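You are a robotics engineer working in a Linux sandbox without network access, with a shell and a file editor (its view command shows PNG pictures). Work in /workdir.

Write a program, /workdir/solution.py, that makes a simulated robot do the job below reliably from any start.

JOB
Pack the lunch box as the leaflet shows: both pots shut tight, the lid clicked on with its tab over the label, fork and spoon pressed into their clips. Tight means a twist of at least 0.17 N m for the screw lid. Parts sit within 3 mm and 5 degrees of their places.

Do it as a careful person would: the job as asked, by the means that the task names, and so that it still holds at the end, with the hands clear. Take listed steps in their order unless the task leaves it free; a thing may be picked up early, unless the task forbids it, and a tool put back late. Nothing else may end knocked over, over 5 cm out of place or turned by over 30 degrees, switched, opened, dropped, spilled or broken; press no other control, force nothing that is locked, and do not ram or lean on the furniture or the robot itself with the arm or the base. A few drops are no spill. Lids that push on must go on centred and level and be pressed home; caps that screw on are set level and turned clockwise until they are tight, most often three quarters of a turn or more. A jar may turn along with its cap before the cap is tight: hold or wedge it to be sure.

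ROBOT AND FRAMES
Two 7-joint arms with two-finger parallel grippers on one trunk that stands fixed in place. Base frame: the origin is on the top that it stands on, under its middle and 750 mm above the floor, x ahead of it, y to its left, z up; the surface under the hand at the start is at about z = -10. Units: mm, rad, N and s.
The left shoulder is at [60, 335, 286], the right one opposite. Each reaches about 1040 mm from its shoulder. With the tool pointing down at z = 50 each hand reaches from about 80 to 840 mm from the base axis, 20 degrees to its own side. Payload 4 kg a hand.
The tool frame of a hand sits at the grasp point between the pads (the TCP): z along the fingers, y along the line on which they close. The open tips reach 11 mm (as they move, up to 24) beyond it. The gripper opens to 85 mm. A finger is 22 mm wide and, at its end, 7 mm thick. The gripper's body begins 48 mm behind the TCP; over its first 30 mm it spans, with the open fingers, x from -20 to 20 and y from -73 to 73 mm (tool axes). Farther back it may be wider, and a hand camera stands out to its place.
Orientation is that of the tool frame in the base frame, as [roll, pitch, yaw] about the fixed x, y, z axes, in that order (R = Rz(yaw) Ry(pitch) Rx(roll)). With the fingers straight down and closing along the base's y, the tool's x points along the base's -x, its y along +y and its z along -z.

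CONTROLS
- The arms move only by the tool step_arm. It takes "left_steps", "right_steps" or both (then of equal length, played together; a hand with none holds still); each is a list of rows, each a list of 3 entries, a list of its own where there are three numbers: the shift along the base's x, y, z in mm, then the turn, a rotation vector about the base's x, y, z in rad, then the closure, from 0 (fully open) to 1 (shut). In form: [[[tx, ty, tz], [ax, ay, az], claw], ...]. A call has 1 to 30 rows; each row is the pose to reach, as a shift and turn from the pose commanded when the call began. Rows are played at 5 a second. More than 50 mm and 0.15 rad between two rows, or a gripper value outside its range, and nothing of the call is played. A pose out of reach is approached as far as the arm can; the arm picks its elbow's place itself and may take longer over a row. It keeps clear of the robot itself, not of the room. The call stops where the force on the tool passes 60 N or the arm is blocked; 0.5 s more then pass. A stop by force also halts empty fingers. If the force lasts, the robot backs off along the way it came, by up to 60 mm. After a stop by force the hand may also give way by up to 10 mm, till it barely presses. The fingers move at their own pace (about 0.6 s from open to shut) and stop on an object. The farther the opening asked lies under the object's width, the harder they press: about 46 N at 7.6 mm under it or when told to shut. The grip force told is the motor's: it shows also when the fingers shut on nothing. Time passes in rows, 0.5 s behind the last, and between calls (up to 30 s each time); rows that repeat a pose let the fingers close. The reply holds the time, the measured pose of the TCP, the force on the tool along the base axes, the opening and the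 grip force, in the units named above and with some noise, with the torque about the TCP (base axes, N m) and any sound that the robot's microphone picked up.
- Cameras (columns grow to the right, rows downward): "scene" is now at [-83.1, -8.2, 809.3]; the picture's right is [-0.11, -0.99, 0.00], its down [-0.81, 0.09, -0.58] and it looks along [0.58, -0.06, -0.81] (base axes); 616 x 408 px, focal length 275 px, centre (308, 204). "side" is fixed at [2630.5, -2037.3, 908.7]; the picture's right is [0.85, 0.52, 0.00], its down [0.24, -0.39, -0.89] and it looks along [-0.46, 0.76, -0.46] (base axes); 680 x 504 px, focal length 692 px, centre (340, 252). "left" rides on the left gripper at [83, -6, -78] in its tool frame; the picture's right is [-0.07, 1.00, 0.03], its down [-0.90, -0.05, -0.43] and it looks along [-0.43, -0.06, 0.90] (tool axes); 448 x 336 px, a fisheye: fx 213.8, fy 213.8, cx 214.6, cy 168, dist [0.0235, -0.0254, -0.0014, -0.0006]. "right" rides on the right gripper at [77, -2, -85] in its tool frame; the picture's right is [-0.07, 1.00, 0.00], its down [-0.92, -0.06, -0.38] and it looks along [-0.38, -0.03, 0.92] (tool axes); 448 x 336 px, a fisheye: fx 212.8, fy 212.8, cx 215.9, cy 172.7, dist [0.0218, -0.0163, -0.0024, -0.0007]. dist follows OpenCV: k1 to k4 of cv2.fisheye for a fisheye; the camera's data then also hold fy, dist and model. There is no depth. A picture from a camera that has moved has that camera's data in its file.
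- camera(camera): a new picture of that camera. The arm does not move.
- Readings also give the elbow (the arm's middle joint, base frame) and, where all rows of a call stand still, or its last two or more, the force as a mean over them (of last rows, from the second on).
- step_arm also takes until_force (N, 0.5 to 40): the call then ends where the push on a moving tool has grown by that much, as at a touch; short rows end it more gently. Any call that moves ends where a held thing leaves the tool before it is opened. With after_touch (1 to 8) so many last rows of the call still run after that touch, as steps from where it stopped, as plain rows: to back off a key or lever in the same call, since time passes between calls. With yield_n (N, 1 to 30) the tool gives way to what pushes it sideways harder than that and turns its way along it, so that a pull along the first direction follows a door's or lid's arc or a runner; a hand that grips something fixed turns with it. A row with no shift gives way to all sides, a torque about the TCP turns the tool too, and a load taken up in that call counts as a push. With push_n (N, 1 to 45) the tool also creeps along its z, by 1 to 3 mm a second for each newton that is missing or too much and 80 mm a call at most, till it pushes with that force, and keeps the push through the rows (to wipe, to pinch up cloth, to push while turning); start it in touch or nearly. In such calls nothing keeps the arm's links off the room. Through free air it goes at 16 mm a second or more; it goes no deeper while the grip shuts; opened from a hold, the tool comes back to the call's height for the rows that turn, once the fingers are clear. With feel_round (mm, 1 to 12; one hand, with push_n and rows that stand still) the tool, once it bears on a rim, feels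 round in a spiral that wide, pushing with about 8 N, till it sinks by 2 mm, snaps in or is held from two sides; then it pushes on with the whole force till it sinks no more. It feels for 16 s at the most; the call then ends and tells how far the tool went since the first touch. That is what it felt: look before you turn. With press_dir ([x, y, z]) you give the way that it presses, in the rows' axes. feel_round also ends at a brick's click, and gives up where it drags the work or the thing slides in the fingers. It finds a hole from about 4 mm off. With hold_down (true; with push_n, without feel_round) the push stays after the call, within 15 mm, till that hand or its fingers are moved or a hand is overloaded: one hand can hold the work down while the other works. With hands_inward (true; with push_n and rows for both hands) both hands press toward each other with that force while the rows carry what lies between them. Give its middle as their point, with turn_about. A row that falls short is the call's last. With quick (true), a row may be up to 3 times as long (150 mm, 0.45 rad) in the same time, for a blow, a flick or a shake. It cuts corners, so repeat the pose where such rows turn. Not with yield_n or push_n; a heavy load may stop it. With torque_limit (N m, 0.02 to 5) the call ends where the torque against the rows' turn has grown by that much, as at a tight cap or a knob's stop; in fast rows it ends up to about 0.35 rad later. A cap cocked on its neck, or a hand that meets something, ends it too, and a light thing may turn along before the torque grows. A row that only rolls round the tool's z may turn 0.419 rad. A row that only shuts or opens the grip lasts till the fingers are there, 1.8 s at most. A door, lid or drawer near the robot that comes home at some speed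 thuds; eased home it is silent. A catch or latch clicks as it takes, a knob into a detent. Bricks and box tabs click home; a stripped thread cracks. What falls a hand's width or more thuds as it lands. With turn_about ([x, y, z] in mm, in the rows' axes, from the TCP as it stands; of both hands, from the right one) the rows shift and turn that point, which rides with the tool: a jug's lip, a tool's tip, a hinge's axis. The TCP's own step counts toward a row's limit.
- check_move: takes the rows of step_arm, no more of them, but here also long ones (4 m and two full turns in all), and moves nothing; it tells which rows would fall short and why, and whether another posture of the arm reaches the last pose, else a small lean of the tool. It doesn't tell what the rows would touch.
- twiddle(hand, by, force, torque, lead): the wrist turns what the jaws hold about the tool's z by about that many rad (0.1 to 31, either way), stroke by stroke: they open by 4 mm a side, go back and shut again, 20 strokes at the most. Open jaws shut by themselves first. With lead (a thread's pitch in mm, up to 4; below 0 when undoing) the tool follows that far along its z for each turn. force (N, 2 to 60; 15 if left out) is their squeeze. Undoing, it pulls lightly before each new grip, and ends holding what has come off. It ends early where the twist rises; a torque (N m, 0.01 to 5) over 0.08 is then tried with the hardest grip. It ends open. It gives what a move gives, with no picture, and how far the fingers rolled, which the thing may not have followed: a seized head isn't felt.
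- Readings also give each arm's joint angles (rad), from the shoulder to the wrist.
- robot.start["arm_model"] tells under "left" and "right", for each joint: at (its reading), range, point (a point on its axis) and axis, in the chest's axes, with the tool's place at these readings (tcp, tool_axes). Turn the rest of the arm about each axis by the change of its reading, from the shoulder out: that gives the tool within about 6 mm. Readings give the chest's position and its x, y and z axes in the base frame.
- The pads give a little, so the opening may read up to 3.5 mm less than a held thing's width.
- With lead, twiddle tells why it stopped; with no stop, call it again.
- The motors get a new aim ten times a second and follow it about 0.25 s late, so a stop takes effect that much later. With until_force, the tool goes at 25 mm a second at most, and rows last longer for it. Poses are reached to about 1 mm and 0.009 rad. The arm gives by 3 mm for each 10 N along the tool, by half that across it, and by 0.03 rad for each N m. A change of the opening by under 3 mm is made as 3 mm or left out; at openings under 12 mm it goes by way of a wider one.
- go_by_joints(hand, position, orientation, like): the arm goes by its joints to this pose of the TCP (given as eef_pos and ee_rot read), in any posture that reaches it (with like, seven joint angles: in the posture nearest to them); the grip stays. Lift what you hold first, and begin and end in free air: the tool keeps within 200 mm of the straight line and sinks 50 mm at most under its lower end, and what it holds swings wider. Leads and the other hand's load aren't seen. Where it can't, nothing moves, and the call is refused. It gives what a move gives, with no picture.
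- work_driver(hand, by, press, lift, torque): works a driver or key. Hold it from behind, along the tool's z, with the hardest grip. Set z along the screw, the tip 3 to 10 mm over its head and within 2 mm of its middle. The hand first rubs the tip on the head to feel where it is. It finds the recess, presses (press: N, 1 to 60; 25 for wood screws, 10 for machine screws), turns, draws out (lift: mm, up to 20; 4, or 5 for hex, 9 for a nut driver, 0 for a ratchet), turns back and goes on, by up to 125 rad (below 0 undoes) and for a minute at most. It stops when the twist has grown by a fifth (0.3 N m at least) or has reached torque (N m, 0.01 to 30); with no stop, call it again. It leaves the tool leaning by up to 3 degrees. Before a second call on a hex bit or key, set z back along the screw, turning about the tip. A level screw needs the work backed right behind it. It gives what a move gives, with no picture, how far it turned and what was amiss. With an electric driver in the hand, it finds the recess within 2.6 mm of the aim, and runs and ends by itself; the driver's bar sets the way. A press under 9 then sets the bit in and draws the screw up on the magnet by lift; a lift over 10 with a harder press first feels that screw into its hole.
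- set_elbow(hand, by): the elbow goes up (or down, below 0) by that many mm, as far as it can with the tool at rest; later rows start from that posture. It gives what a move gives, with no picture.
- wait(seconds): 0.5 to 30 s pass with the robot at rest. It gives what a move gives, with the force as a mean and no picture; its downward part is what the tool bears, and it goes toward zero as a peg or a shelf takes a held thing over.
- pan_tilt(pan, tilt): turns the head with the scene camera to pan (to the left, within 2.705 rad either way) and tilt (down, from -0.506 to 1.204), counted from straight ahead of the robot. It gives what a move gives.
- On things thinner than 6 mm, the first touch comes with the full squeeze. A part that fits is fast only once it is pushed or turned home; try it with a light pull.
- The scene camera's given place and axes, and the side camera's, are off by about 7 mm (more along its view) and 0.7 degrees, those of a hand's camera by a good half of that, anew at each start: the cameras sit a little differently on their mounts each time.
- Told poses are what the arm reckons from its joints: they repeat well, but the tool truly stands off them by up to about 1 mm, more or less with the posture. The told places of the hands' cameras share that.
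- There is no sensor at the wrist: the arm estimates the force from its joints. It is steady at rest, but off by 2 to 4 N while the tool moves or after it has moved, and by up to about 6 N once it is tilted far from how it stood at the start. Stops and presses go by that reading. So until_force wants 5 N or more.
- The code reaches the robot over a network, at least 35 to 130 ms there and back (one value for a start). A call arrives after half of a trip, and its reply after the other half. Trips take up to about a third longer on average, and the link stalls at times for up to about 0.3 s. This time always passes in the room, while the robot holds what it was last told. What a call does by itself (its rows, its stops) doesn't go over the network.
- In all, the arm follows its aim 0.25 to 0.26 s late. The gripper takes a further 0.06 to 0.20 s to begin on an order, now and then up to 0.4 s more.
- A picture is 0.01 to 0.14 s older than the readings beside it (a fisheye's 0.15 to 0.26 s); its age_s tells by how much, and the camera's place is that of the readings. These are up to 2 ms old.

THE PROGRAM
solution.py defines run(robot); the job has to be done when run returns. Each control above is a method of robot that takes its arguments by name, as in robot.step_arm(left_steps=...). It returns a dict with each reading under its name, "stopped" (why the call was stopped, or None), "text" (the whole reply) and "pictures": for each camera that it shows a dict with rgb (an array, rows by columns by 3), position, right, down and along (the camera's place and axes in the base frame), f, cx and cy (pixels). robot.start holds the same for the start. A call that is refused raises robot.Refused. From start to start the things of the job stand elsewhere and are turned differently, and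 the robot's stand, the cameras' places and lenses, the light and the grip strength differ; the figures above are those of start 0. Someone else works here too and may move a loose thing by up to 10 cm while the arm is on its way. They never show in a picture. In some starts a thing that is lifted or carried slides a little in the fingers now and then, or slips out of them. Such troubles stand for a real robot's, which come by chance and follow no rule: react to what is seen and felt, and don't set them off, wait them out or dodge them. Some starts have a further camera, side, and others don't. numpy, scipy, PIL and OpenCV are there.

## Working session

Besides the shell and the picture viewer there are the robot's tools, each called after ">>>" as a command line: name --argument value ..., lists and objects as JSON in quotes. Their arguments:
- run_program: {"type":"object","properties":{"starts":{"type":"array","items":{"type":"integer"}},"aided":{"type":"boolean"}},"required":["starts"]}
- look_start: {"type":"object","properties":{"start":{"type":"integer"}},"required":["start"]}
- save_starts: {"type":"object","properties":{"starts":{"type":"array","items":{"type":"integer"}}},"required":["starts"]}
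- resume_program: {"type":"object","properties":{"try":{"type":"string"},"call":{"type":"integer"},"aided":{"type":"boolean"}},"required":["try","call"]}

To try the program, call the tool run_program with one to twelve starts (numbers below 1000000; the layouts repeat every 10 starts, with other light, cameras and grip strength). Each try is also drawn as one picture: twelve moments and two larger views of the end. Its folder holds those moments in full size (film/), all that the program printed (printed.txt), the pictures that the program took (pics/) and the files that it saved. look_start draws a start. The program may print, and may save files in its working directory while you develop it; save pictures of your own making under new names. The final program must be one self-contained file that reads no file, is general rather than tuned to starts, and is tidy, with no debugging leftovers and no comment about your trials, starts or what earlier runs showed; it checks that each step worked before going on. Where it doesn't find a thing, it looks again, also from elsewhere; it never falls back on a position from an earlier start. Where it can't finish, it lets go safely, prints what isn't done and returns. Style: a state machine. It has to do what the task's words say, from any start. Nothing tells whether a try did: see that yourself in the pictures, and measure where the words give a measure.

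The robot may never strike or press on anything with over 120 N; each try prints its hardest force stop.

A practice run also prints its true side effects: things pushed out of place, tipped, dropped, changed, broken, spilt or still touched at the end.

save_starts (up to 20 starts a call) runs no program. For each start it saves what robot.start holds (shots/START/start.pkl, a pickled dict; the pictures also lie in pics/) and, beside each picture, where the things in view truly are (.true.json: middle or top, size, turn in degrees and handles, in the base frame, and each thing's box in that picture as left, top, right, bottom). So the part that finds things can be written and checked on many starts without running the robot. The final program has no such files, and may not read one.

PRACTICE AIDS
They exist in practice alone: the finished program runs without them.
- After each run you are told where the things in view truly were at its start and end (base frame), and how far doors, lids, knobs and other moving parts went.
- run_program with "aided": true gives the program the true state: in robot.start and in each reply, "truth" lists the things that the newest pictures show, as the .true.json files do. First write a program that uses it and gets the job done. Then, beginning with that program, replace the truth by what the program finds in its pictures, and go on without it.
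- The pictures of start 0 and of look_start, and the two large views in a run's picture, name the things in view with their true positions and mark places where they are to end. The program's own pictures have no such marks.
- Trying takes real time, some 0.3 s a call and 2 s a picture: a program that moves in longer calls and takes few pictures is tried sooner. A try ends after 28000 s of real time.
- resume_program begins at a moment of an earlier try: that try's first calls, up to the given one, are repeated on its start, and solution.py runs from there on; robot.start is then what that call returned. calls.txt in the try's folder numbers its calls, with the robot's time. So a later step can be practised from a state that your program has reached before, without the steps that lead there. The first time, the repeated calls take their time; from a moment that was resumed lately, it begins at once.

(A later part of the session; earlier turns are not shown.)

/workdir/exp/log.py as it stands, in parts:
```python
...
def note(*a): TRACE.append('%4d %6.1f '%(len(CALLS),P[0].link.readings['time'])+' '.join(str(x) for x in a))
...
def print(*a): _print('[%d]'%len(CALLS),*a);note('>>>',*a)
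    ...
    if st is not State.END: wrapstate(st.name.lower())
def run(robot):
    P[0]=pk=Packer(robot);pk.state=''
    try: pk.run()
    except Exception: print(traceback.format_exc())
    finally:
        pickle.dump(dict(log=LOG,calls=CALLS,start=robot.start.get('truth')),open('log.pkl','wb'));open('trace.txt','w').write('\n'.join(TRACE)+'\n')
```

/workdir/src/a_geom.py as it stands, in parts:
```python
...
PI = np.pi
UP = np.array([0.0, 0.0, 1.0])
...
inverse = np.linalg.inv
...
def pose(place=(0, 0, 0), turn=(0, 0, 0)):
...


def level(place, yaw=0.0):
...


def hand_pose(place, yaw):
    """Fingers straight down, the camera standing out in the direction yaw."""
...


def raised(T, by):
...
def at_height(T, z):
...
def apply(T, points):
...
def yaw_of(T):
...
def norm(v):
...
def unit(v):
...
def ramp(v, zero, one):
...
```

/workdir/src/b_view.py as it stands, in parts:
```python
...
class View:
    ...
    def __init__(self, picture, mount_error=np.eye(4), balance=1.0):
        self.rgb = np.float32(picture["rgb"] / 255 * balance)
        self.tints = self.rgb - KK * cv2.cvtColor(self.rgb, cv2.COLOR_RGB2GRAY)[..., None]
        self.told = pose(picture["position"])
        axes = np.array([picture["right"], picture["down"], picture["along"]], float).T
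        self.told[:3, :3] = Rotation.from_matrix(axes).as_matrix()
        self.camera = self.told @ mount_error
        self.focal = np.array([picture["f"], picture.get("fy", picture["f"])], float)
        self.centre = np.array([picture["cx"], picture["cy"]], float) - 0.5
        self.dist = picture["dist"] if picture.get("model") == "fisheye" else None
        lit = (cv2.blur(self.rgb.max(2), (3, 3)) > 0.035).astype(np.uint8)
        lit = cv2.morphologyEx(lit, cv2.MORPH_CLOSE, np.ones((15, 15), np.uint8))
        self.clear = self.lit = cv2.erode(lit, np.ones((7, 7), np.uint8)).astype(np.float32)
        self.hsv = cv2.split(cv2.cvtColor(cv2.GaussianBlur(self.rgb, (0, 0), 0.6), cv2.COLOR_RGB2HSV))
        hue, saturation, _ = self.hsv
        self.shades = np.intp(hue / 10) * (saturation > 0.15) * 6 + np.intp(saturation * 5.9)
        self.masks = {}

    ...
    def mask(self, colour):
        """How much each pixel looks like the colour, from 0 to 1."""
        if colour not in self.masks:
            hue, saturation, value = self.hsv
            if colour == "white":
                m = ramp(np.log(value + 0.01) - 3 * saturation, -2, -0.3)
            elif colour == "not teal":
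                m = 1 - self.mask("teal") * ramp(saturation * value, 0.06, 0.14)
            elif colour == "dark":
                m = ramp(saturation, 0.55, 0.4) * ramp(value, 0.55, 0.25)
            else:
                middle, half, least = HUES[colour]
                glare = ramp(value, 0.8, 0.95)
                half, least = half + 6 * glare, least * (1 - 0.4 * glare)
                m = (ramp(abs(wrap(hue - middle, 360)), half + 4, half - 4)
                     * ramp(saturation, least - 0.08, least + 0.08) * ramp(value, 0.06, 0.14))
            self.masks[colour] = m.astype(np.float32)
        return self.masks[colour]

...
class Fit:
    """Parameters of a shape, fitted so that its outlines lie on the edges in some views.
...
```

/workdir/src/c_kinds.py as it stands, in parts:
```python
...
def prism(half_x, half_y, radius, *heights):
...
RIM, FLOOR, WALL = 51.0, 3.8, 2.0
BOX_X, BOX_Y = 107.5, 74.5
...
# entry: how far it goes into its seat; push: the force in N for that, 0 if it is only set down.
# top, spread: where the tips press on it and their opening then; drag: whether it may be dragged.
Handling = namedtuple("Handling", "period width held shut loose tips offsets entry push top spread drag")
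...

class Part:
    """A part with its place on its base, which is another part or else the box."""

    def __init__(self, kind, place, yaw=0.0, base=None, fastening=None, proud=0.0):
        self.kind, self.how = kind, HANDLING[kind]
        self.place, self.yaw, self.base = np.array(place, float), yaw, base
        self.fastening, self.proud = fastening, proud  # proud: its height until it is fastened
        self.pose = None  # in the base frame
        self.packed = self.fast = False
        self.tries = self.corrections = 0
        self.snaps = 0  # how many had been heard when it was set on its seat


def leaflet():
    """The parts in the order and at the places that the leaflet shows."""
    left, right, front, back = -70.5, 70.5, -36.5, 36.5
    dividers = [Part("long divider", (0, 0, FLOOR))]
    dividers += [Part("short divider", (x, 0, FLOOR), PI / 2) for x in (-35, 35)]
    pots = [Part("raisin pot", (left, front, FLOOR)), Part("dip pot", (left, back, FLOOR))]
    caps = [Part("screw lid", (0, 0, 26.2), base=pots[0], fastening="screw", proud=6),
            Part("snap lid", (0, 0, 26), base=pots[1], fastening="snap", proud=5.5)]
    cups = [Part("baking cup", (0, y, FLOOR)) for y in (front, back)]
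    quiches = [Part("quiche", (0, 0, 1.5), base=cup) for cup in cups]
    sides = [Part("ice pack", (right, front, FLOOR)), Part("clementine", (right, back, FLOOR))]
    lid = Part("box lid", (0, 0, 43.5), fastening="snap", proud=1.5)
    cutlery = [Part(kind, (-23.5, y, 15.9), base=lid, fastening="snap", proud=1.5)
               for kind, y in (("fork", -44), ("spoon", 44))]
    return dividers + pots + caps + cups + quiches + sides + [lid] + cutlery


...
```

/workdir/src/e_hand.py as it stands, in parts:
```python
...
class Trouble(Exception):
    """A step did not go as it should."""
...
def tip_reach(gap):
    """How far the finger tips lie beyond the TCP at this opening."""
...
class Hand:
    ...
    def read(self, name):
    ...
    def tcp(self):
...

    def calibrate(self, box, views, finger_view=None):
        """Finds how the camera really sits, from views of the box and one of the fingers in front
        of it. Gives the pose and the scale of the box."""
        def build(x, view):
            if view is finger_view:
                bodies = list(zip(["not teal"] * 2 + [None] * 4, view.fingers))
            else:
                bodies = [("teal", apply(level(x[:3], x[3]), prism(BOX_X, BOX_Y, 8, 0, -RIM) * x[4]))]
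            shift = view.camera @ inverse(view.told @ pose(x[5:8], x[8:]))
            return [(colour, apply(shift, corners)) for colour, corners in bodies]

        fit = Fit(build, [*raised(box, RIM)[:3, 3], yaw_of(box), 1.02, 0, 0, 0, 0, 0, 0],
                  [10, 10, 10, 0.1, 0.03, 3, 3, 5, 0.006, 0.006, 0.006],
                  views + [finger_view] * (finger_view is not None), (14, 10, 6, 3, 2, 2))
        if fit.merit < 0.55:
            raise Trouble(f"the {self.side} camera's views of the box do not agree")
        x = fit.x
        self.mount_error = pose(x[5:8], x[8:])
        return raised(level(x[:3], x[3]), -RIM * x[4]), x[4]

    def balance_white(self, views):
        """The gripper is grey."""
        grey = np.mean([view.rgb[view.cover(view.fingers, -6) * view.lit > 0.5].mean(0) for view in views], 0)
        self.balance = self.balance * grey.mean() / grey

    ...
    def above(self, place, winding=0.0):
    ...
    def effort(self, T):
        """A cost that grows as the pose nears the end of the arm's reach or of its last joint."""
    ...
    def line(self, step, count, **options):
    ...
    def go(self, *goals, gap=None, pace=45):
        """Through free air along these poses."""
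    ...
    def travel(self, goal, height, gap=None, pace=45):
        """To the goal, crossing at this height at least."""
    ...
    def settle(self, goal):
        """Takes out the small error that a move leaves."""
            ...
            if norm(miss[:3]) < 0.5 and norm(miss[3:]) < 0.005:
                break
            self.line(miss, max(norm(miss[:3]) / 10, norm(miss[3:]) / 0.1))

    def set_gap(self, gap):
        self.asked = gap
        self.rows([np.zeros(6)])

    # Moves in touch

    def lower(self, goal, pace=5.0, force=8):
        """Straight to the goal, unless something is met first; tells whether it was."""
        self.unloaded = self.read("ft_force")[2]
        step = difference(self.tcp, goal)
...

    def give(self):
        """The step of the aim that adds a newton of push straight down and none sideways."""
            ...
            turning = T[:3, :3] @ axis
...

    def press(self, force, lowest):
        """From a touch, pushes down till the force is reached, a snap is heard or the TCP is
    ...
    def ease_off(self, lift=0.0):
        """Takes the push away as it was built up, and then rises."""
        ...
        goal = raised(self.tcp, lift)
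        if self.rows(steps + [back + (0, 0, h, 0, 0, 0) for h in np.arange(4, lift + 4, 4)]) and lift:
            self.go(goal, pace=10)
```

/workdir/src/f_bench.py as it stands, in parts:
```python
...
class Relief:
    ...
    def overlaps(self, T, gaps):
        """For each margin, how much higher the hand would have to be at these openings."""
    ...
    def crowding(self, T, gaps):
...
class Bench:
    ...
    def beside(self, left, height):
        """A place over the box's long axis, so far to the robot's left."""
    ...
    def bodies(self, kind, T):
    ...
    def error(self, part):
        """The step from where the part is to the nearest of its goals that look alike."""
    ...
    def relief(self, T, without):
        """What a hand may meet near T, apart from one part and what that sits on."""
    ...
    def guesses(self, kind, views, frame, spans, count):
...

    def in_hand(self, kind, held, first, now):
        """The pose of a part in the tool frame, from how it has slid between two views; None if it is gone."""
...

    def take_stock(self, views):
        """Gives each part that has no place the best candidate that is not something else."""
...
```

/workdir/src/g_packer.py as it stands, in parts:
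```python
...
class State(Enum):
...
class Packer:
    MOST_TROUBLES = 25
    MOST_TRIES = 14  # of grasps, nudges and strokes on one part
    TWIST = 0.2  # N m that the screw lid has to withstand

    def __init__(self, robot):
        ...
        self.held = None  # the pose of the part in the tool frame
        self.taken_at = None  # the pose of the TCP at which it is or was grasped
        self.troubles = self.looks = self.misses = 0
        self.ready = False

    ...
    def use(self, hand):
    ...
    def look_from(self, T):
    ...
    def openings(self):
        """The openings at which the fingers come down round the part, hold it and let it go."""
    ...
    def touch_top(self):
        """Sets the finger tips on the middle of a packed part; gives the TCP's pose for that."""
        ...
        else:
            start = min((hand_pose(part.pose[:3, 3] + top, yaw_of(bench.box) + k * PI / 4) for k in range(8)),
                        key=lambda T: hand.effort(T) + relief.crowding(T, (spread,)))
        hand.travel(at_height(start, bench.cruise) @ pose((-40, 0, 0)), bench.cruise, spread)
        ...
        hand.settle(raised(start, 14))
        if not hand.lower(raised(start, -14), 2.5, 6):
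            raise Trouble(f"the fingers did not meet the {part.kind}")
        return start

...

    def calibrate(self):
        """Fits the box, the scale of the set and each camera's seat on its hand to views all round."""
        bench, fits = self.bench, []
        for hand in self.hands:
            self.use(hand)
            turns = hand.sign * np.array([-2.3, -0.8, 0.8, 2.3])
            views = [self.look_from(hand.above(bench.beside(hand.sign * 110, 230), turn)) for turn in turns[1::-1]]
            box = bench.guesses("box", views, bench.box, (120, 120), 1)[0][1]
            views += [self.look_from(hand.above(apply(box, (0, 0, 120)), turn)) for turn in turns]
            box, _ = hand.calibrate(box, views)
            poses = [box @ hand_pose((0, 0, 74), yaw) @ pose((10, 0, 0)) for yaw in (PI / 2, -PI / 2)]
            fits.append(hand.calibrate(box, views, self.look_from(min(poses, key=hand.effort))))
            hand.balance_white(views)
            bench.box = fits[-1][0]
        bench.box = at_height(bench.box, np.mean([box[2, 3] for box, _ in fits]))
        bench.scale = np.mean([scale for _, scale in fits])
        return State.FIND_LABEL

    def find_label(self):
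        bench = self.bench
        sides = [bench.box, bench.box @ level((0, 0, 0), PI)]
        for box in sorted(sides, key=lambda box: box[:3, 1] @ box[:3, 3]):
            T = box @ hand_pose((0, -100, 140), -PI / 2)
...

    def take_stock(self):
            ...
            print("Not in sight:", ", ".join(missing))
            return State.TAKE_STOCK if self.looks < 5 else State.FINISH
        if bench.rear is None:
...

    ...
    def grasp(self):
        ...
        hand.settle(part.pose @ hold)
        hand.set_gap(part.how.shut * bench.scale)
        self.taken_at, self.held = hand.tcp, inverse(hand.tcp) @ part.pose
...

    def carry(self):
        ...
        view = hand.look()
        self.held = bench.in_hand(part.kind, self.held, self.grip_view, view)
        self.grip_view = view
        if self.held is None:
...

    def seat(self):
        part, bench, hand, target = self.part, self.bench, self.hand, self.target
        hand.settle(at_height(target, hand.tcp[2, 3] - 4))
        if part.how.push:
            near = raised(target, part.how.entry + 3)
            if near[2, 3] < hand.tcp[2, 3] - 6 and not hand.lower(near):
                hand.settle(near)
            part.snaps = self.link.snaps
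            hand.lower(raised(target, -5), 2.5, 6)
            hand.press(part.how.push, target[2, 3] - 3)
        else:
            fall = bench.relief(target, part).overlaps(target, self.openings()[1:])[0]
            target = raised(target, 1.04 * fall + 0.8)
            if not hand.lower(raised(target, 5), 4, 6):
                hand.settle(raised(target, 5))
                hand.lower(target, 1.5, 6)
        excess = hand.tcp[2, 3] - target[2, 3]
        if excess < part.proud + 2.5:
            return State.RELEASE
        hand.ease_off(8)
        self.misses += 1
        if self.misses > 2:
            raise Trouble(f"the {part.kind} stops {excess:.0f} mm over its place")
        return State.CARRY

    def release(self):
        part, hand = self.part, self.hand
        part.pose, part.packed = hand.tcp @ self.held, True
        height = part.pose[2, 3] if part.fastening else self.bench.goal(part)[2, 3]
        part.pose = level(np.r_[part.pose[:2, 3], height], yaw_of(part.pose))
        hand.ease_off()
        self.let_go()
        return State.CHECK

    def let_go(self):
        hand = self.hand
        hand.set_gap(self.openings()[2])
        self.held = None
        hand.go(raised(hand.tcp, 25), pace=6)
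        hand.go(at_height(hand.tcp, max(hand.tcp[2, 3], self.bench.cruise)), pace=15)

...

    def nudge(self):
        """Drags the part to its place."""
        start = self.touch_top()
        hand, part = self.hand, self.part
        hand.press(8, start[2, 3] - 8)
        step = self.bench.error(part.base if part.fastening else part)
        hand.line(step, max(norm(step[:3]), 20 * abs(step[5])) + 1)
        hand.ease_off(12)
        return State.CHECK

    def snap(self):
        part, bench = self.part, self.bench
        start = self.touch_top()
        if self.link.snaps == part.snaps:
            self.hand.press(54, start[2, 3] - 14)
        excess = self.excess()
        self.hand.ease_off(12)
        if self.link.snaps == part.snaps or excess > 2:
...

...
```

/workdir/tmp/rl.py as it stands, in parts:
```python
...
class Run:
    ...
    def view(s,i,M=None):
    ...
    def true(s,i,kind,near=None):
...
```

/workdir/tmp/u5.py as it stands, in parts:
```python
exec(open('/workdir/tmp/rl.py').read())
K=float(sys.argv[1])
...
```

```bash
cd /workdir && sed -i 's/self.rgb - KK \*/self.rgb - 0.9 */' src/b_view.py && grep -v "==" runs/016_start6/trace.txt | sed -n '20,200p' | grep -v "carry\|nudge\|take_stock" | cut -c1-210 | head -80
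```

```text
 147  223.6 seat -> CARRY d [-1.   -0.02 54.8 ] push -0.3 w 1.6 yaw -90
 150  225.7    in hand 0.99 [-0.  -0.2  0.5  0.  -1.2  0.1] 0.99 [-0.  -0.4  0.5  0.  -1.1  0.2] true-est [ 0.2 -0.1  1.7] yaw 0.2 tilt 3 gap 2.7
 156  235.5 seat -> RELEASE d [-0.19 -0.98 -0.  ] push 8.9 w 1.5 yaw -90
 165  248.9 check left m 81 88 83 81 lon[-1.2  0.3]0.1 sho[-0.1 -0.4]0.5 true-est [ 0.5 -1.1  0.9] yaw 0.5 tilt 0
 171  260.4 locate right m 75 true-est [ 0.9 -0.2 -0.4] yaw 0.0 tilt 0 gap 85.2 0.0 w -0.1
 180  267.9 grasp right m 76 true-est [ 1.8 -0.6 -1.4] yaw 0.0 tilt 2 gap 42.0 26.2 w -0.1
 183  273.1    in hand 0.75 [-1.1 -0.4  1.8  0.   1.7  0. ] 0.78 [-1.1 -1.   2.   0.   1.2  0. ] true-est [ 1.3 -1.  -0.9] yaw 0.0 tilt 1 gap 42.0
 191  282.5 seat -> RELEASE d [-0.16 -0.19  1.1 ] push 0.8 w 0.9 yaw -45
 200  295.6 check right m 84 98 82 88 85 sho[-0.1  3.4]-0.0 sho[-0.   3.5]0.2 rai[ 0.3 -1.9] true-est [1.1 0.2 0.6] yaw 0.0 tilt 0
 217  318.2 check right m 77 97 84 86 90 sho[-0.1  2.6]0.1 sho[-0.3  3.4]0.3 rai[0.5 0.1] true-est [1.7 1.  0.6] yaw 0.0 tilt 0
 221  322.9 locate right m 57 true-est [-0.  -0.  -0.4] yaw 0.0 tilt 0 gap 85.2 0.1 w -0.1
 230  330.4 grasp right m 54 true-est [ 0.9 -0.4 -0.4] yaw 0.0 tilt 0 gap 39.3 19.5 w -0.1
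 233  335.9    in hand 0.48 [-0.2 -0.4  0.7  0.  -0.3 -0. ] 0.95 [-0.4 -0.1  1.   0.  -0.   0. ] true-est [ 0.3 -0.9 -0.6] yaw 0.0 tilt 0 gap 39.3
 242  346.1 seat -> RELEASE d [-0.3  -0.18  1.5 ] push -0.1 w 1.0 yaw -45
 251  358.8 check right m 81 97 85 89 84 89 sho[-0.1  2.9]0.2 sho[-0.2  3.8]0.3 dip[ 0.2 -0.1] true-est [ 1.7 -0.3  0.6] yaw 0.0 tilt 0
 256  367.0 locate right m 100 true-est [ 1.   0.3 -1.4] yaw 0.0 tilt 0 gap 85.2 0.1 w 1.0
 261  372.8 grasp right m 100 true-est [ 0.1 -0.1 -1.4] yaw 0.0 tilt 0 gap 47.7 39.7 w 1.0
 264  377.3    in hand 0.99 [ 0.3  0.1 -0.5  0.  -0.6  0. ] 0.99 [ 0.6 -0.2 -0.7  0.  -0.7 -0. ] true-est [ 0.6 -0.8 -1.2] yaw 0.0 tilt 0 gap 47.7
 275  389.7 seat -> RELEASE d [-0.68  0.51  5.97] push 8.2 w -0.6 yaw -135
 284  402.4 check right m 80 97 81 88 94 92 sho[-0.   3.7]-0.2 sho[-0.   2.6]0.0 rai[-0.4 -0.6] scr[0. 0.] true-est [ 0.2 -0.4  1.4] yaw 0.0 tilt 0
 293  412.8    excess 6.38 push 12.2 [0.25 0.34 0.08]
 294  419.6    excess 3.88 push 16.3 [0.12 0.26 0.03]
 306  438.4    excess 3.98 push 11.7 [-0.28  0.11  0.04]
 307  445.2    excess 1.51 push 13.2 [-0.01  0.35  0.  ]
 320  464.7    excess 1.48 push 12.8 [ 0.26 -0.01 -0.02]
 321  471.5    excess 1.01 push 15.7 [-0.02 -0.08 -0.02]
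 322  473.1 screw right m 95 98 92 98 96 100
 341  504.7    ! stopped in row 7 (right hand): the held thing left the tool; the commanded pose is now the measured one 
 349  514.0    ! stopped in row 2 (right hand): the torque grew by the amount asked; the commanded pose is now the measured one 
 357  523.2    ! stopped in row 2 (right hand): the torque grew by the amount asked; the commanded pose is now the measured one 
 358  524.8 tighten right m 96 100
 364  533.9 check right m 83 98 79 88 97 82 sho[-0.   4.1]0.0 rai[ 0.4 -1. ] scr[0. 0.] true-est [0.8 0.1 1.4] yaw 0.0 tilt 0
 368  540.0 locate right m 74 true-est [ 0.5 -0.1 -1.5] yaw 0.0 tilt 0 gap 85.2 0.1 w 0.0
 377  548.9 grasp right m 68 true-est [ 0.5 -0.1 -1.5] yaw 0.0 tilt 0 gap 47.7 39.6 w 0.1
 380  553.9    in hand 0.89 [ 2.2 -0.4 -1.7  0.  -1.1  0. ] 1.00 [ 2.8 -0.3 -2.7  0.  -1.   0. ] true-est [ 1.  -0.2 -1.2] yaw 0.0 tilt 0 gap 47.7
 387  562.3 seat -> RELEASE d [-0.2   0.2   0.97] push 12.2 w 1.0 yaw -45
 396  575.5 check right m 76 86 80 83 78 85 sho[-0.2  1.4]0.1 rai[ 0.5 -1.2] dip[-0.9 -0.1] sna[0. 0.] true-est [ 0.5 -1.1  1.7] yaw 0.0 tilt 0
 403  586.5    !  heard: snap
 403  586.5    excess 0.31 push 29.6 [ 0.11 -0.09 -0.25]
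 404  588.5 snap right m 87 95
 410  598.6 check right m 78 97 81 86 90 90 sho[0.1 2.7]0.0 sho[-0.1 -2.9]0.3 rai[ 0.8 -1. ] dip[-0.6 -0.5] sna[0. 0.] true-est [ 0.5 -0.4  1.7] yaw 0.0 tilt 0
 414  604.4 locate right m 80 true-est [-0.8  0.  -1.2] yaw 0.0 tilt 0 gap 84.9 0.0 w -0.0
 425  614.0 grasp right m 62 true-est [-0.1 -0.6 -2.2] yaw 0.0 tilt 0 gap 36.9 2.3 w -0.0
 428  617.9    in hand 0.51 [-3.9  0.7  5.7  0.   2.7  0. ] 0.50 [-1.8  0.6  4.1  0.   2.3 -0. ] true-est [ 0.7 -0.8 -2.4] yaw 0.0 tilt 1 gap 36.0
 433  625.1 seat -> RELEASE d [0.06 0.13 0.7 ] push -0.7 w 0.8 yaw -45
 442  637.9 check right m 82 95 78 83 79 77 100 sho[-0.2  3.1]0.1 sho[0.1 4.2]0.2 bak[ 0.4 -2.3] true-est [ 0.4 -0.   0.4] yaw 0.0 tilt 0
 457  661.6 check right m 83 98 78 83 80 81 99 sho[-0.3  2.9]-0.2 sho[0.3 4. ]0.2 bak[ 0.4 -2.4] true-est [0.3 1.1 0.4] yaw 0.0 tilt 0
 474  686.7 check right m 78 98 82 87 80 82 100 sho[0.  2.7]-0.2 sho[0.  3.6]0.2 bak[ 0.4 -2.3] true-est [ 0.9 -0.2  0.4] yaw 0.0 tilt 0
 490  711.2 check right m 83 98 79 84 81 77 99 sho[-0.2  2.4]-0.2 sho[0.1 3.4]0.3 bak[ 0.3 -2.4] true-est [0.6 0.9 0.4] yaw 0.0 tilt 0
 494  716.3 locate right m 59 true-est [-0.  -0.9 -1.2] yaw 0.0 tilt 0 gap 85.2 0.0 w 0.1
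 505  725.9 grasp right m 63 true-est [ 0.4 -0.  -2.2] yaw 0.0 tilt 0 gap 34.5 3.1 w 0.1
 508  730.6    in hand 0.37 [-2.7  1.8  3.2  0.  -0.8 -0. ] 0.41 [-0.5  2.8  2.2  0.   0.9 -0. ] true-est [ 0.7  0.1 -1.1] yaw 0.0 tilt 1 gap 34.5
 515  739.3 seat -> RELEASE d [ 0.32 -0.29  1.3 ] push 2.1 w -0.8 yaw -135
 524  752.1 check right m 83 97 77 81 82 85 99 95 sho[-0.1  2.2]-0.0 sho[0.  3.3]0.4 bak[ 0.5 -2.4] bak[ 0.5 -0.5] true-est [0.8 0.6 0.4] yaw 0.0 tilt 0
 528  757.7 locate right m 90 true-est [ 1.  -0.1 -1.1] yaw 0.0 tilt 0 gap 85.2 0.1 w -0.1
 535  763.5 grasp right m 96 true-est [ 0.4 -0.9 -1.1] yaw 0.0 tilt 0 gap 43.5 2.7 w -0.1
 538  767.9    in hand 0.89 [-2.  -0.1  1.5  0.   1.5 -0. ] 0.88 [-0.6 -1.1  2.   0.  -1.3  0. ] true-est [-0.5 -0.6  0.4] yaw 0.0 tilt 3 gap 43.5
 545  778.3 seat -> RELEASE d [-0.1   0.29  6.4 ] push 1.0 w -2.3 yaw 135
 554  791.2 check right m 81 97 74 74 75 72 68 95 55 55 sho[-0.3  2.2]-0.1 sho[0.3 4.1]0.3 bak[ 0.2 -2.6] qui[2.7 1. ] true-est [2.4 1.1 1.8] yaw 0.0 tilt 0
 558  798.0 locate right m 82 true-est [ 0.8  0.4 -1.8] yaw 0.0 tilt 0 gap 84.9 0.0 w -0.8
 564  803.0 grasp right m 75 true-est [ 1.8  0.3 -1.8] yaw 0.0 tilt 0 gap 43.2 3.9 w -0.8
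 567  808.0    in hand 0.78 [-1.9  0.1  2.5  0.  -1.1 -0. ] 0.86 [ 0.4 -0.3 -0.6  0.  -0.2  0. ] true-est [ 2.1 -0.2 -1.9] yaw 0.0 tilt 0 gap 43.2
 577  822.7 seat -> RELEASE d [-0.1  -0.13  9.52] push -0.2 w -2.3 yaw 135
 586  835.3 check right m 82 96 70 72 75 78 80 96 56 56 sho[-0.4  2.2]0.0 sho[0.4 4.5]0.3 bak[ 0.7 -2.4] qui[0.  1.1] true-est [1.9 1.  1.8] yaw 0.0 tilt 0
 590  840.1 locate right m 93 true-est [ 0.7 -0.  -1.1] yaw 0.0 tilt 0 gap 85.2 0.1 w 0.1
 601  849.3 grasp right m 98 true-est [ 0.7 -0.  -1.1] yaw 0.0 tilt 0 gap 43.5 2.5 w 0.1
 603  852.6    ! stopped in row 5 (right hand): the held thing left the tool; the commanded pose is now the measured one 
 605  855.2    in hand 0.86 [-1.5  0.3  1.2  0.   1.   0. ] 0.46 [-0.3  0.1 -0.8  0.  -3.7  0. ] true-est [-8.5 51.6 64.2] yaw 0.0 tilt 0 gap 42.3
 615  872.1 seat -> RELEASE d [ 0.36 -0.43  7.1 ] push 0.9 w -2.3 yaw 135
 624  884.8 >>> The quiche is not at its place.
 624  884.8 check right m 78 98 78 77 71 80 84 88 57 58 0 0 sho[0.  2.5]-0.0 sho[0.3 4.1]0.2 rai[ 0.7 -1.2] bak[ 0.7 -2.3] bak[ 0.6 -0.5] qui[-1.6  1.1] 
 647  926.0 locate right m 51 true-est [-0.2 -2.2 -8.1] yaw 0.0 tilt 76 gap 85.2 0.0 w -0.0
 656  934.0 grasp right m 54 true-est [ 0.2 -1.2 -8.1] yaw 0.0 tilt 76 gap 43.2 2.3 w 0.0
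 659  938.7    in hand 0.59 [-3.1 -0.5  0.5  0.  -0.1 -0. ] 0.59 [-2.8 -0.5 -0.   0.   0.8  0. ] true-est [ 0.2 -2.5 -8.1] yaw 0.0 tilt 76 gap 43.2
 668  948.9 seat -> RELEASE d [ 0.59 -0.35  1.6 ] push 1.2 w 0.8 yaw -45
 677  961.5 check right m 80 99 67 73 75 82 72 73 55 55 58 58 sho[-0.2  2.2]-0.1 sho[0.5 3.7]0.3 bak[ 0.5 -2.4] bak[-1.1  2.1] qui[-0.6 -0.8] true-est [0.1 3.9 9.8] yaw 0.0 tilt 75
 681  968.3 locate right m 41 46 69 0 0 0 0 21  gap 84.9 0.2 w 0.8
 698  995.9 >>> Not in sight: quiche
 715 1024.3 >>> Not in sight: quiche
 733 1063.2 >>> Not in sight: quiche
```

```bash
cd /workdir && cat > tmp/calls.py <<'EOF'
exec(open('/workdir/tmp/rl.py').read())
R=Run(sys.argv[1])
for n in range(int(sys.argv[2]),int(sys.argv[3])+1):
    c=R.calls[n-1];T=c['tcp'];Rm=T[:3,:3]
    if c['control']=='camera':
        l=[l for l in R.log if l['n']==n];s=''
        if l and l[0]['part'] is not None:
            l=l[0];k=Bench().parts[l['part']].kind;t=R.true(R.log.index(l) if 0 else [x['n'] for x in R.log].index(n),k,T[:3,3]);s=(l['state'],k,t and (t['centre'],t['yaw'],t['tilt']))
        print(n,'cam',s);continue
    print(n,'%.1f'%c['t'],c['side'][0],T[:3,3].round(1),'lean',np.degrees(Rm.T@UP)[:2].round(1),'F',(Rm.T@c['F']).round(1),'T',(Rm.T@c['T']).round(2),'g',c['gap'],c['ff'],'n',c['n'],*c['opts'].values(),(c['stopped'] or '')[11:60],' '.join(e for e in c['extra'] if 'heard' in e))
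EOF
python tmp/calls.py 016_start0 75 116 | sed 's/  */ /g;s/\[ /[/g' | cut -c1-190; python tmp/calls.py 016_start11 143 150 | sed 's/  */ /g;s/\[ /[/g'| cut -c1-190;  python tmp/calls.py 016_start3 139 143 | sed 's/  */ /g;s/\[ /[/g'| cut -c1-190
```

```text
75 cam ('carry', 'long divider', ([484.0, -131.0, 91.0], -86.0, 0))
76 134.6 l [480.6 -115.7 106.2] lean [-1.8 0.4] F [0. -0.3 -0.3] T [-0.1 0.03 -0.33] g 2.9 40.7 n 2 
77 135.4 l [481.4 -115.3 102.5] lean [-1.7 0.4] F [-1.4 0.6 -1.5] T [0.12 0.19 -0.37] g 2.9 40.1 n 1 
78 136.4 l [480.9 -115.5 96.4] lean [-2. -0.2] F [-2. -0.4 -1.1] T [-0.04 0.33 -0.25] g 2.9 40.4 n 2 8 
79 137.4 l [481.3 -115.5 96.2] lean [-2. 0.3] F [-1.5 -0.5 -0.6] T [-0.07 0.29 -0.25] g 2.9 39.8 n 1 
80 138.9 l [481.7 -115.6 92.8] lean [-2.3 0.3] F [-0.6 -0.5 -0.8] T [-0.11 0.16 -0.15] g 2.9 40.4 n 23 6 row 4 (left hand): the force on the tool changed 
81 140.1 l [481.1 -115.5 91.8] lean [-2.8 0.4] F [-0.5 -0.3 -9.4] T [-0.01 -0.24 -0.15] g 2.9 40.6 n 3 
82 141.5 l [481.2 -115.9 100.5] lean [-1.8 0.2] F [-1.9 0.1 1. ] T [-0.1 0.3 -0.05] g 2.9 40.5 n 4 
83 142.5 l [481.3 -115.8 103. ] lean [-1.8 0.2] F [-1.8 -0. 1. ] T [-0.16 0.27 -0.05] g 2.9 40.0 n 2 
84 143.5 l [481.1 -115.5 113.3] lean [-2.3 0.2] F [-0.9 0.4 0.7] T [-0.03 0.2 -0.09] g 2.9 40.1 n 2 
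85 cam ('carry', 'long divider', ([482.0, -127.0, 88.0], -86.0, 3))
86 144.8 l [484.1 -115.5 103.5] lean [-1.8 0.2] F [-1.6 0.4 0.8] T [0.05 0.37 -0.22] g 2.9 40.4 n 2 
87 145.6 l [484.4 -115.8 99.4] lean [-1.8 0.2] F [0. 0.7 -0.2] T [0.1 0.05 -0.23] g 2.9 40.5 n 1 
88 147.4 l [484.8 -116.2 92.8] lean [-2.1 -0. ] F [-1.1 -0.9 -2.2] T [-0.17 -0. -0.1 ] g 2.9 40.0 n 24 6 row 6 (left hand): the force on the tool changed 
89 148.7 l [483.7 -116. 91.6] lean [-2.3 0.3] F [0.5 -2.1 -6.8] T [-0.16 -0.35 -0.09] g 2.9 40.5 n 3 
90 149.5 l [483.1 -115.4 89.5] lean [-2.7 0.4] F [0.4 -2.4 -6.9] T [-0.07 -0.36 -0.16] g 2.9 40.4 n 1 
91 150.3 l [482.6 -114.8 87. ] lean [-2.6 0.3] F [1.1 -2. -7.2] T [-0.07 -0.34 -0.24] g 2.9 40.3 n 1 
92 151.1 l [482.3 -114.4 85.1] lean [-2.8 0.6] F [1.3 -1.6 -7.5] T [-0.03 -0.44 -0.3 ] g 2.9 40.8 n 1 
93 151.9 l [482.1 -114.3 84.2] lean [-2.8 0.6] F [-0.7 -1.5 -7.9] T [-0.01 -0.34 -0.27] g 2.9 40.7 n 1 
94 152.7 l [482. -113.4 82.6] lean [-3. 0.8] F [0.3 -1.6 -8.1] T [0.02 -0.44 -0.21] g 2.9 40.8 n 1 
95 153.5 l [482. -113.6 82.1] lean [-3. 0.8] F [0.1 -1.7 -8.3] T [-0.01 -0.44 -0.27] g 2.9 40.3 n 1 
96 154.3 l [481.4 -112.7 79.7] lean [-3. 0.8] F [-0.5 -0.7 -9. ] T [-0.02 -0.56 -0.37] g 2.9 40.6 n 1 
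97 155.9 l [484.2 -115.7 100.9] lean [-1.8 0.6] F [-1.4 0.6 0.8] T [0.1 0.23 0.03] g 2.9 40.1 n 5 
98 156.9 l [484.3 -115.4 103.3] lean [-1.8 0.6] F [-0.8 0.7 0.8] T [0.17 0.12 0.05] g 2.9 40.5 n 2 
99 157.9 l [484. -115.8 112.9] lean [-1.8 0.1] F [-0.8 0.1 -0.2] T [0.06 0.22 0.05] g 2.9 39.7 n 2 
100 cam ('carry', 'long divider', ([484.0, -128.0, 87.0], -86.0, 9))
101 159.1 l [481.2 -115.7 103.4] lean [-1.8 0.1] F [-1.5 -0.1 -1.1] T [0.01 0.24 -0.24] g 2.9 40.4 n 2 
102 159.9 l [480.4 -114.7 99.8] lean [-2.1 0. ] F [-0.8 0.2 0.7] T [0.08 0.17 -0.26] g 2.9 40.4 n 1 
103 160.7 l [480.3 -114.8 99.8] lean [-2.1 0.4] F [-0.3 0.4 -0.2] T [0.09 0.07 -0.24] g 2.9 40.2 n 1 
104 161.5 l [481.4 -114.7 98.5] lean [-1.6 0.4] F [-0.5 1. 0.4] T [0.2 0.14 -0.21] g 2.9 40.2 n 1 
105 164.0 l [481.3 -115.8 80.8] lean [-1.9 0.2] F [-0.5 -0.6 -1.5] T [-0.06 0.13 -0.09] g 2.9 40.5 n 23 6 row 10 (left hand): the force on the tool changed 
106 165.4 l [480.9 -115.3 79.7] lean [-2.7 0.3] F [1.1 -0.7 -6.5] T [-0.04 -0.32 -0.1 ] g 2.9 40.6 n 3 
107 166.2 l [480.9 -114.4 78.3] lean [-2.7 0.2] F [1.3 -1.2 -7.8] T [-0.07 -0.37 -0.09] g 2.9 40.0 n 1 
108 167.0 l [480.4 -114.3 76.7] lean [-2.8 0.2] F [2. -0.7 -7.6] T [-0.01 -0.44 -0.14] g 2.9 40.1 n 1 
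109 167.9 l [480.2 -113.8 75.4] lean [-3. 0.4] F [1.2 -1. -7. ] T [0.01 -0.37 -0.14] g 2.9 40.3 n 1 
110 168.7 l [479.8 -113.5 74.4] lean [-2.9 0.3] F [0.8 -1.7 -7.5] T [0.09 -0.34 -0.11] g 2.9 40.2 n 1 
111 169.5 l [479.8 -113.4 74.3] lean [-2.8 0.3] F [-0. -1. -10.4] T [0.07 -0.36 -0.11] g 2.9 40.8 n 1 
112 171.0 l [481. -115.3 89.3] lean [-1.6 0.1] F [-1.2 0.9 1. ] T [0.15 0.26 0.06] g 2.9 40.5 n 5 
113 175.1 l [358.8 -104.3 60.1] lean [1.1 0.2] F [-2.8 -0.3 -6.6] T [0.07 0.77 -0.39] g 2.9 40.2 n 17 
114 175.8 l [358.6 -104.2 57.1] lean [-0.2 0.3] F [-0.8 0.4 -4.9] T [0.21 0.66 -0.33] g 2.9 39.5 n 1 
115 176.6 l [358.2 -103.8 56.2] lean [-0.1 0.2] F [0.3 0.1 -5.3] T [0.21 0.55 -0.31] g 2.9 40.9 n 1 
116 177.5 l [357.4 -102.6 56. ] lean [0. -0.] F [-0.2 -0.7 -1.8] T [0.13 0.43 -0.34] g 2.9 40.5 n 1 
143 220.5 r [396.9 -46. 111.4] lean [0.1 -0.3] F [-0.6 0.1 -1.4] T [0.05 0.11 -0.08] g 2.9 35.6 n 1 
144 221.2 r [396.9 -46.2 111.4] lean [0.1 -0.3] F [-0.5 -0. -1.4] T [0.04 0.1 -0.08] g 2.9 36.0 n 1 
145 221.9 r [396.8 -46.2 110.2] lean [-0.2 0.1] F [-0.1 -0.1 -1.5] T [0.02 0.03 -0.11] g 2.9 35.2 n 1 
146 223.6 r [396.6 -46.4 104.4] lean [-0.3 -0. ] F [-0.7 0.1 -3.2] T [-0.15 -0.08 -0.11] g 2.9 35.4 n 23 6 row 5 (right hand): the force on the tool changed 
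147 224.5 r [396.8 -46.3 104.2] lean [-0.5 -0.1] F [0.5 -0.1 -9.3] T [-0.11 -0.4 -0.1 ] g 2.9 35.3 n 2 
148 225.2 r [396.6 -46.2 104.1] lean [-0.5 -0. ] F [1.2 0.4 -11.3] T [-0.13 -0.47 -0.14] g 2.9 35.8 n 1 
149 226.4 r [396.6 -46.4 112.6] lean [-0.1 -0. ] F [-0.6 -0.4 -0.2] T [-0.23 0.07 -0.15] g 2.9 35.3 n 3 
150 227.4 r [396. -45.4 115.7] lean [-0.1 -0. ] F [-1.7 -0.4 -0.2] T [-0.2 0.22 -0.13] g 2.9 35.7 n 2 
139 225.6 l [446.8 -23.9 106.7] lean [0.1 0.3] F [1.3 -0.7 -0. ] T [-0.27 -0.22 -0. ] g 2.8 40.1 n 1 
140 227.2 l [447.3 -23.6 101.5] lean [-0. 0.3] F [1. -1.6 -1.3] T [-0.32 -0.14 -0.04] g 2.8 39.3 n 24 6 row 5 (left hand): the force on the tool changed 
141 228.2 l [447.4 -23.7 101.2] lean [-0.2 0.1] F [2. -2.1 -8.2] T [-0.49 -0.47 -0.03] g 2.8 39.7 n 2 
142 229.0 l [447.2 -23.6 101.3] lean [-0.2 0.2] F [3. -2. -8.7] T [-0.48 -0.48 -0.03] g 2.8 39.6 n 1 
143 230.2 l [447. -23. 109.6] lean [0.4 0.2] F [1.5 -0.2 -0.6] T [-0.1 -0.11 0.06] g 2.8 39.4 n 3 
```

```bash
cd /workdir && python - <<'EOF'
def sub(f,a,b,n=1):
    s=open(f).read();assert s.count(a)>=1,(f,a);open(f,'w').write(s.replace(a,b) if n==0 else s.replace(a,b,n))
def between(f,a,b,new):
    s=open(f).read();i=s.index(a);j=s.index(b,i);open(f,'w').write(s[:i]+new+s[j:])
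open('tmp/ed.py','w').write('''
def sub(f,a,b):
    f='/workdir/'+f;s=open(f).read();assert s.count(a)==1,(f,s.count(a),a);open(f,'w').write(s.replace(a,b))
def between(f,a,b,new):
    f='/workdir/'+f;s=open(f).read();i=s.index(a);j=s.index(b,i) if b else len(s);open(f,'w').write(s[:i]+new+s[j:])
A,B,C,E,F,G='src/a_geom.py','src/b_view.py','src/c_kinds.py','src/e_hand.py','src/f_bench.py','src/g_packer.py'
''')
exec(open('tmp/ed.py').read())
sub(B,'''            elif colour == "not teal":
                m = 1 - self.mask("teal") * ramp(saturation * value, 0.06, 0.14)
''','')
between(E,'    def calibrate(self','    def balance_white','''    def calibrate(self, floor, views, scale=None):
        """Finds how the camera really sits, from views of the box, whose floor has a known height.
        Gives the pose of that floor and, unless it is known, the scale of the box."""
        def build(x, view):
            shift = view.camera @ inverse(view.told @ pose(x[5:8], x[8:]))
            box = prism(BOX_X, BOX_Y, 8, -FLOOR, RIM - FLOOR) * x[4]
            return [("teal", apply(shift @ level(x[:3], x[3]), box))]

        fit = Fit(build, [*floor[:3, 3], yaw_of(floor), scale or 1.02, 0, 0, 0, 0, 0, 0],
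                  [10, 10, 0, 0.1, 0 if scale else 0.03, 3, 3, 5, 0.006, 0.006, 0.006],
                  views, (14, 10, 6, 3, 2, 2))
        if fit.merit < 0.55:
            raise Trouble(f"the {self.side} camera's views of the box do not agree")
        self.mount_error = pose(fit.x[5:8], fit.x[8:])
        return level(fit.x[:3], fit.x[3]), fit.x[4]

''')
sub(E,'''    def give(self):''','''    def touch(self, lowest):
        """Comes to rest on what lies below; gives the height of the finger tips there."""
        if self.lower(lowest, 2.5, 6):
            self.press(6, lowest[2, 3])
        if self.tcp[2, 3] < lowest[2, 3] + 1.5:
            raise Trouble(f"the {self.side} fingers met nothing")
        return self.tcp[2, 3] - tip_reach(self.gap)

    def give(self):''')
between(G,'    def calibrate(self','    def find_label','''    def calibrate(self):
        """Feels the height of the box's floor. Then fits the box, the scale of the set and each
        camera's seat on its hand to views all round."""
        bench, views, heights = self.bench, {}, []
        for hand in self.hands:
            self.use(hand)
            turns = hand.sign * np.array([-2.3, -0.8, 0.8, 2.3])
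            far = [self.look_from(hand.above(bench.beside(hand.sign * 110, 230), turn)) for turn in turns[1::-1]]
            bench.box = bench.guesses("box", far, bench.box, (120, 120), 1)[0][1]
            views[hand] = far + [self.look_from(hand.above(bench.beside(0, 120), turn)) for turn in turns]
            hand.go(hand.above(bench.beside(0, 120)), gap=0)
            hand.go(raised(hand.tcp, -65), pace=20)
            heights.append(hand.touch(raised(hand.tcp, -55)))
            hand.ease_off(12)
        floor = at_height(bench.box, np.mean(heights))
        bench.scale = np.mean([hand.calibrate(floor, views[hand])[1] for hand in self.hands])
        for hand in self.hands:
            bench.box = raised(hand.calibrate(floor, views[hand], bench.scale)[0], -FLOOR * bench.scale)
            hand.balance_white(views[hand])
        return State.FIND_LABEL

''')
sub(G,'''        if not hand.lower(raised(start, -14), 2.5, 6):
            raise Trouble(f"the fingers did not meet the {part.kind}")
        return start''','''        hand.touch(raised(start, -14))
        return start''')
sub(G,'''            start = min((hand_pose(part.pose[:3, 3] + top, yaw_of(bench.box) + k * PI / 4) for k in range(8)),
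                        key=lambda T: hand.effort(T) + relief.crowding(T, (spread,)))''','''            way = unit(bench.error(part)[:3]) * (part.how.inside > 0)
            start = min((hand_pose(part.pose[:3, 3] + top, yaw_of(bench.box) + k * PI / 8) for k in range(16)),
                        key=lambda T: hand.effort(T) + relief.crowding(T, (spread, part.how.inside or spread))
                        + 12 * abs(way @ T[:3, 0]))''')
between(G,'    def nudge(self','    def snap(self','''    def nudge(self):
        """Drags the part to its place, by its top or with the fingers spread inside it."""
        start = self.touch_top()
        hand, part = self.hand, self.part
        if part.how.inside:
            hand.ease_off(2)
            hand.set_gap(part.how.inside * self.bench.scale)
        else:
            hand.press(7, start[2, 3] - 8)
        step = self.bench.error(part.base if part.fastening else part)
        hand.line(step, max(norm(step[:3]), 20 * abs(step[5])) + 1)
        if part.how.inside:
            hand.set_gap(0)
        hand.ease_off(12)
        return State.CHECK

''')
sub(E,'''[back + (0, 0, h, 0, 0, 0) for h in np.arange(4, lift + 4, 4)]''','''[back + (0, 0, min(h, lift), 0, 0, 0) for h in np.arange(4, lift + 4, 4)]''')
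# handling
between(C,'# top, spread:','class Part:','''# top, spread: where the tips press on it and their opening then; drag: whether it may be dragged;
# inside: the opening at which the fingers fill it.
Handling = namedtuple("Handling", "period width held shut loose tips offsets entry push top spread drag inside",
                      defaults=(0, 0, False, 0))
HANDLING = {
    "box": Handling(PI, 0, 0, 0, 0, 0, (), 0, 0),
    "long divider": Handling(PI, 3, 2, 0, 14, 20, (12, -12, 55, -55), 47, 10),
    "short divider": Handling(PI, 3, 2, 0, 14, 20, (19, -19, 48, -48), 47, 10),
    "raisin pot": Handling(0, 44, 40, 34.5, 47, 25, (0,), 0, 0, 34.7, 30, True),
    "dip pot": Handling(0, 44, 39, 33.5, 47, 25, (0,), 0, 0, 34.7, 30, True),
    "screw lid": Handling(0, 48, 47, 0, 53, 3.5, (0,), 9, 7, 11, 28, True),
    "snap lid": Handling(0, 48, 47, 0, 53, 3.5, (0,), 9, 12, 11, 28, True),
    "baking cup": Handling(0, 53, 36, 36, 47, 6, (0,), 0, 0, 2, 0, True, 19),
    "quiche": Handling(0, 47, 44, 43, 49, 18, (0,), 0, 0),
    "clementine": Handling(0, 50, 47, 46.3, 52, 18, (0,), 0, 0),
    "ice pack": Handling(PI, 51, 51, 45, 55, 16, (0,), 0, 0, 24.4, 24, True),
    "box lid": Handling(2 * PI, 13, 12, 0, 28, 14, (0,), 8, 10, 27.4),
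    "fork": Handling(2 * PI, 11, 10, 0, 20, 1, (0,), 6, 8, 8),
    "spoon": Handling(2 * PI, 11, 10, 0, 20, 1, (0,), 6, 8, 8),
}


''')
sub(C,'(0, 0, 1.5), base=cup','(0, 0, 2.6), base=cup')
sub(E,'''    # Moves in touch
''','''    def grip(self, gap):
        """Shuts to this opening, and on something soft a little further each time till it holds."""
        for less in (0, 0.7, 1.4, 2.1):
            if less:
                self.set_gap(gap + 4)
            self.set_gap(gap - less)
            if self.read("finger_force") > 1.2:
                return
        raise Trouble(f"the {self.side} fingers hold nothing")

    # Moves in touch
''')
sub(G,"hand.set_gap(part.how.shut * bench.scale)","hand.grip(part.how.shut * bench.scale)")
between(F,'    def in_hand(self','    def take_stock','''    def in_hand(self, kind, held, first, now, felt):
        """The pose of a part in the tool frame, from how it has slid between two views; None if it is gone."""
        def fit(view, leeway):
            return Fit(lambda x, view: self.bodies(kind, view.tcp @ pose(x[:3], x[3:]) @ held),
                       np.zeros(6), leeway, [view], (12, 6, 3, 2, 2))

        before, after = (fit(view, (3, 1, 3, 0, 0.05, 0.01)) for view in (first, now))
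        if after.merit < (0.2 if felt else 0.7 * before.merit):
            return None
        across = np.r_[np.cross(unit(held[:3, 3] - apply(inverse(now.tcp), now.eye)), (0, 1, 0)), 0, 0, 0]
        if min(abs(across @ after.x), abs(across @ (after.x - before.x))) < 1.5:
            return held
        return pose(after.x[:3], after.x[3:]) @ held

''')
sub(G,'''        self.held = bench.in_hand(part.kind, self.held, self.grip_view, view)
''','''        felt = hand.read("finger_force") > 0.5 and hand.gap > self.openings()[1] / 2
        self.held = bench.in_hand(part.kind, self.held, self.grip_view, view, felt)
''')
between(G,'    def seat(self','    def release(self','''    def seat(self):
        part, bench, hand, target = self.part, self.bench, self.hand, self.target
        hand.settle(at_height(target, hand.tcp[2, 3] - 4))
        if part.how.push:
            part.snaps = self.link.snaps
            self.insert(target)
        else:
            fall = bench.relief(target, part).overlaps(target, self.openings()[1:])[0]
            target = raised(target, 1.04 * fall + 0.8)
            if not hand.lower(raised(target, 5), 4, 6):
                hand.settle(raised(target, 5))
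                hand.lower(target, 1.5, 6)
        excess = hand.tcp[2, 3] - target[2, 3]
        if excess < part.proud + 2.5:
            return State.RELEASE
        hand.ease_off(8)
        self.misses += 1
        if self.misses > 1:
            raise Trouble(f"the {part.kind} stops {excess:.0f} mm over its place")
        return State.CARRY

    def insert(self, target):
        """Lowers the part into its seat. Where it comes down on an edge instead, it is tried a little
        to the side: away from the end that bears if that is the rim of the box, else to and fro."""
        part, hand = self.part, self.hand
        height = target[2, 3] + part.how.entry * self.bench.scale + 3
        for attempt in range(1, 5):
            hand.go(at_height(target, min(height, hand.tcp[2, 3])), pace=8)
            hand.settle(at_height(target, hand.tcp[2, 3]))
            unloaded = hand.read("wrist_torque")
            hand.lower(raised(target, -5), 2, 5.5)
            height = hand.tcp[2, 3] + 4
            if hand.tcp[2, 3] < target[2, 3] + part.proud + 2.5:
                hand.press(part.how.push, target[2, 3] - 3)
                return
            hand.press(5, height - 6)
            lever = np.cross(UP, hand.read("wrist_torque") - unloaded) @ target[:3, 0]
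            hand.ease_off(4)
            on_rim = "divider" in part.kind and height - target[2, 3] > part.how.entry * self.bench.scale - 2
            target = target @ pose((-np.sign(lever), 0, 0) if on_rim else (0, attempt * (-1) ** attempt, 0))

''')
sub(G,'''        self.taken_at = None  # the pose of the TCP at which it is or was grasped
''','''        self.taken_at = self.target = None  # the poses of the TCP for grasping it and for setting it down
        self.grip_view = None  # the last view of it in the fingers
''')
sub('exp/log.py','''def run(robot):
    P[0]=pk=Packer(robot);pk.state=\'\'
''','''_lower=Hand.lower
def lower(self,goal,*a):
    r=_lower(self,goal,*a)
    if P[0].state=='seat' and r and P[0].part.how.push: note('   met at %.1f'%(self.tcp[2,3]-P[0].target[2,3]),(inverse(P[0].target)@goal)[:2,3].round(1))
    return r
Hand.lower=lower
_touch=Hand.touch
def touch(self,g):
    r=_touch(self,g)
    if P[0].state in('calibrate','find_label'): note('   touch',self.side,'%.2f'%r)
    return r
Hand.touch=touch
Packer.MOST_TROUBLES=6;Packer.MOST_TRIES=7
def run(robot):
    P[0]=pk=Packer(robot);pk.state=\'\'
''')
sub(G,"self.looks < 5","self.looks < self.MOST_LOOKS")
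sub(G,"    MOST_TRIES = 14","    MOST_LOOKS = 5\n    MOST_TRIES = 14")
sub('exp/log.py','Packer.MOST_TRIES=7','Packer.MOST_TRIES=7;Packer.MOST_LOOKS=2')
open('exp/rim.py','w').write('''
_fl=Packer.find_label
def find_label(self):
    self.state='find_label';b=self.bench;h=self.hand
    for y,z in ((0,FLOOR),(73.5,RIM),(-73.5,RIM)):
        T=min([b.box@hand_pose((0,y*b.scale,z*b.scale+tip_reach(0)),a) for a in (PI/2,-PI/2)],key=h.effort)
        h.travel(raised(T,8),b.cruise,0);h.touch(raised(T,-8));h.ease_off(8)
    return _fl(self)
Packer.find_label=find_label
''')
EOF
cat build.sh; cat exp/log.py exp/rim.py > tmp/both.py; ./build.sh tmp/both.py; python -c "import ast;ast.parse(open('solution.py').read())"
```

```text
#!/bin/bash
# build.sh [experiment file]
cat /workdir/src/[a-z]_*.py $1 > /workdir/solution.py && python3 -m py_compile /workdir/solution.py; date
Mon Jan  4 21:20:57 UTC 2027
```

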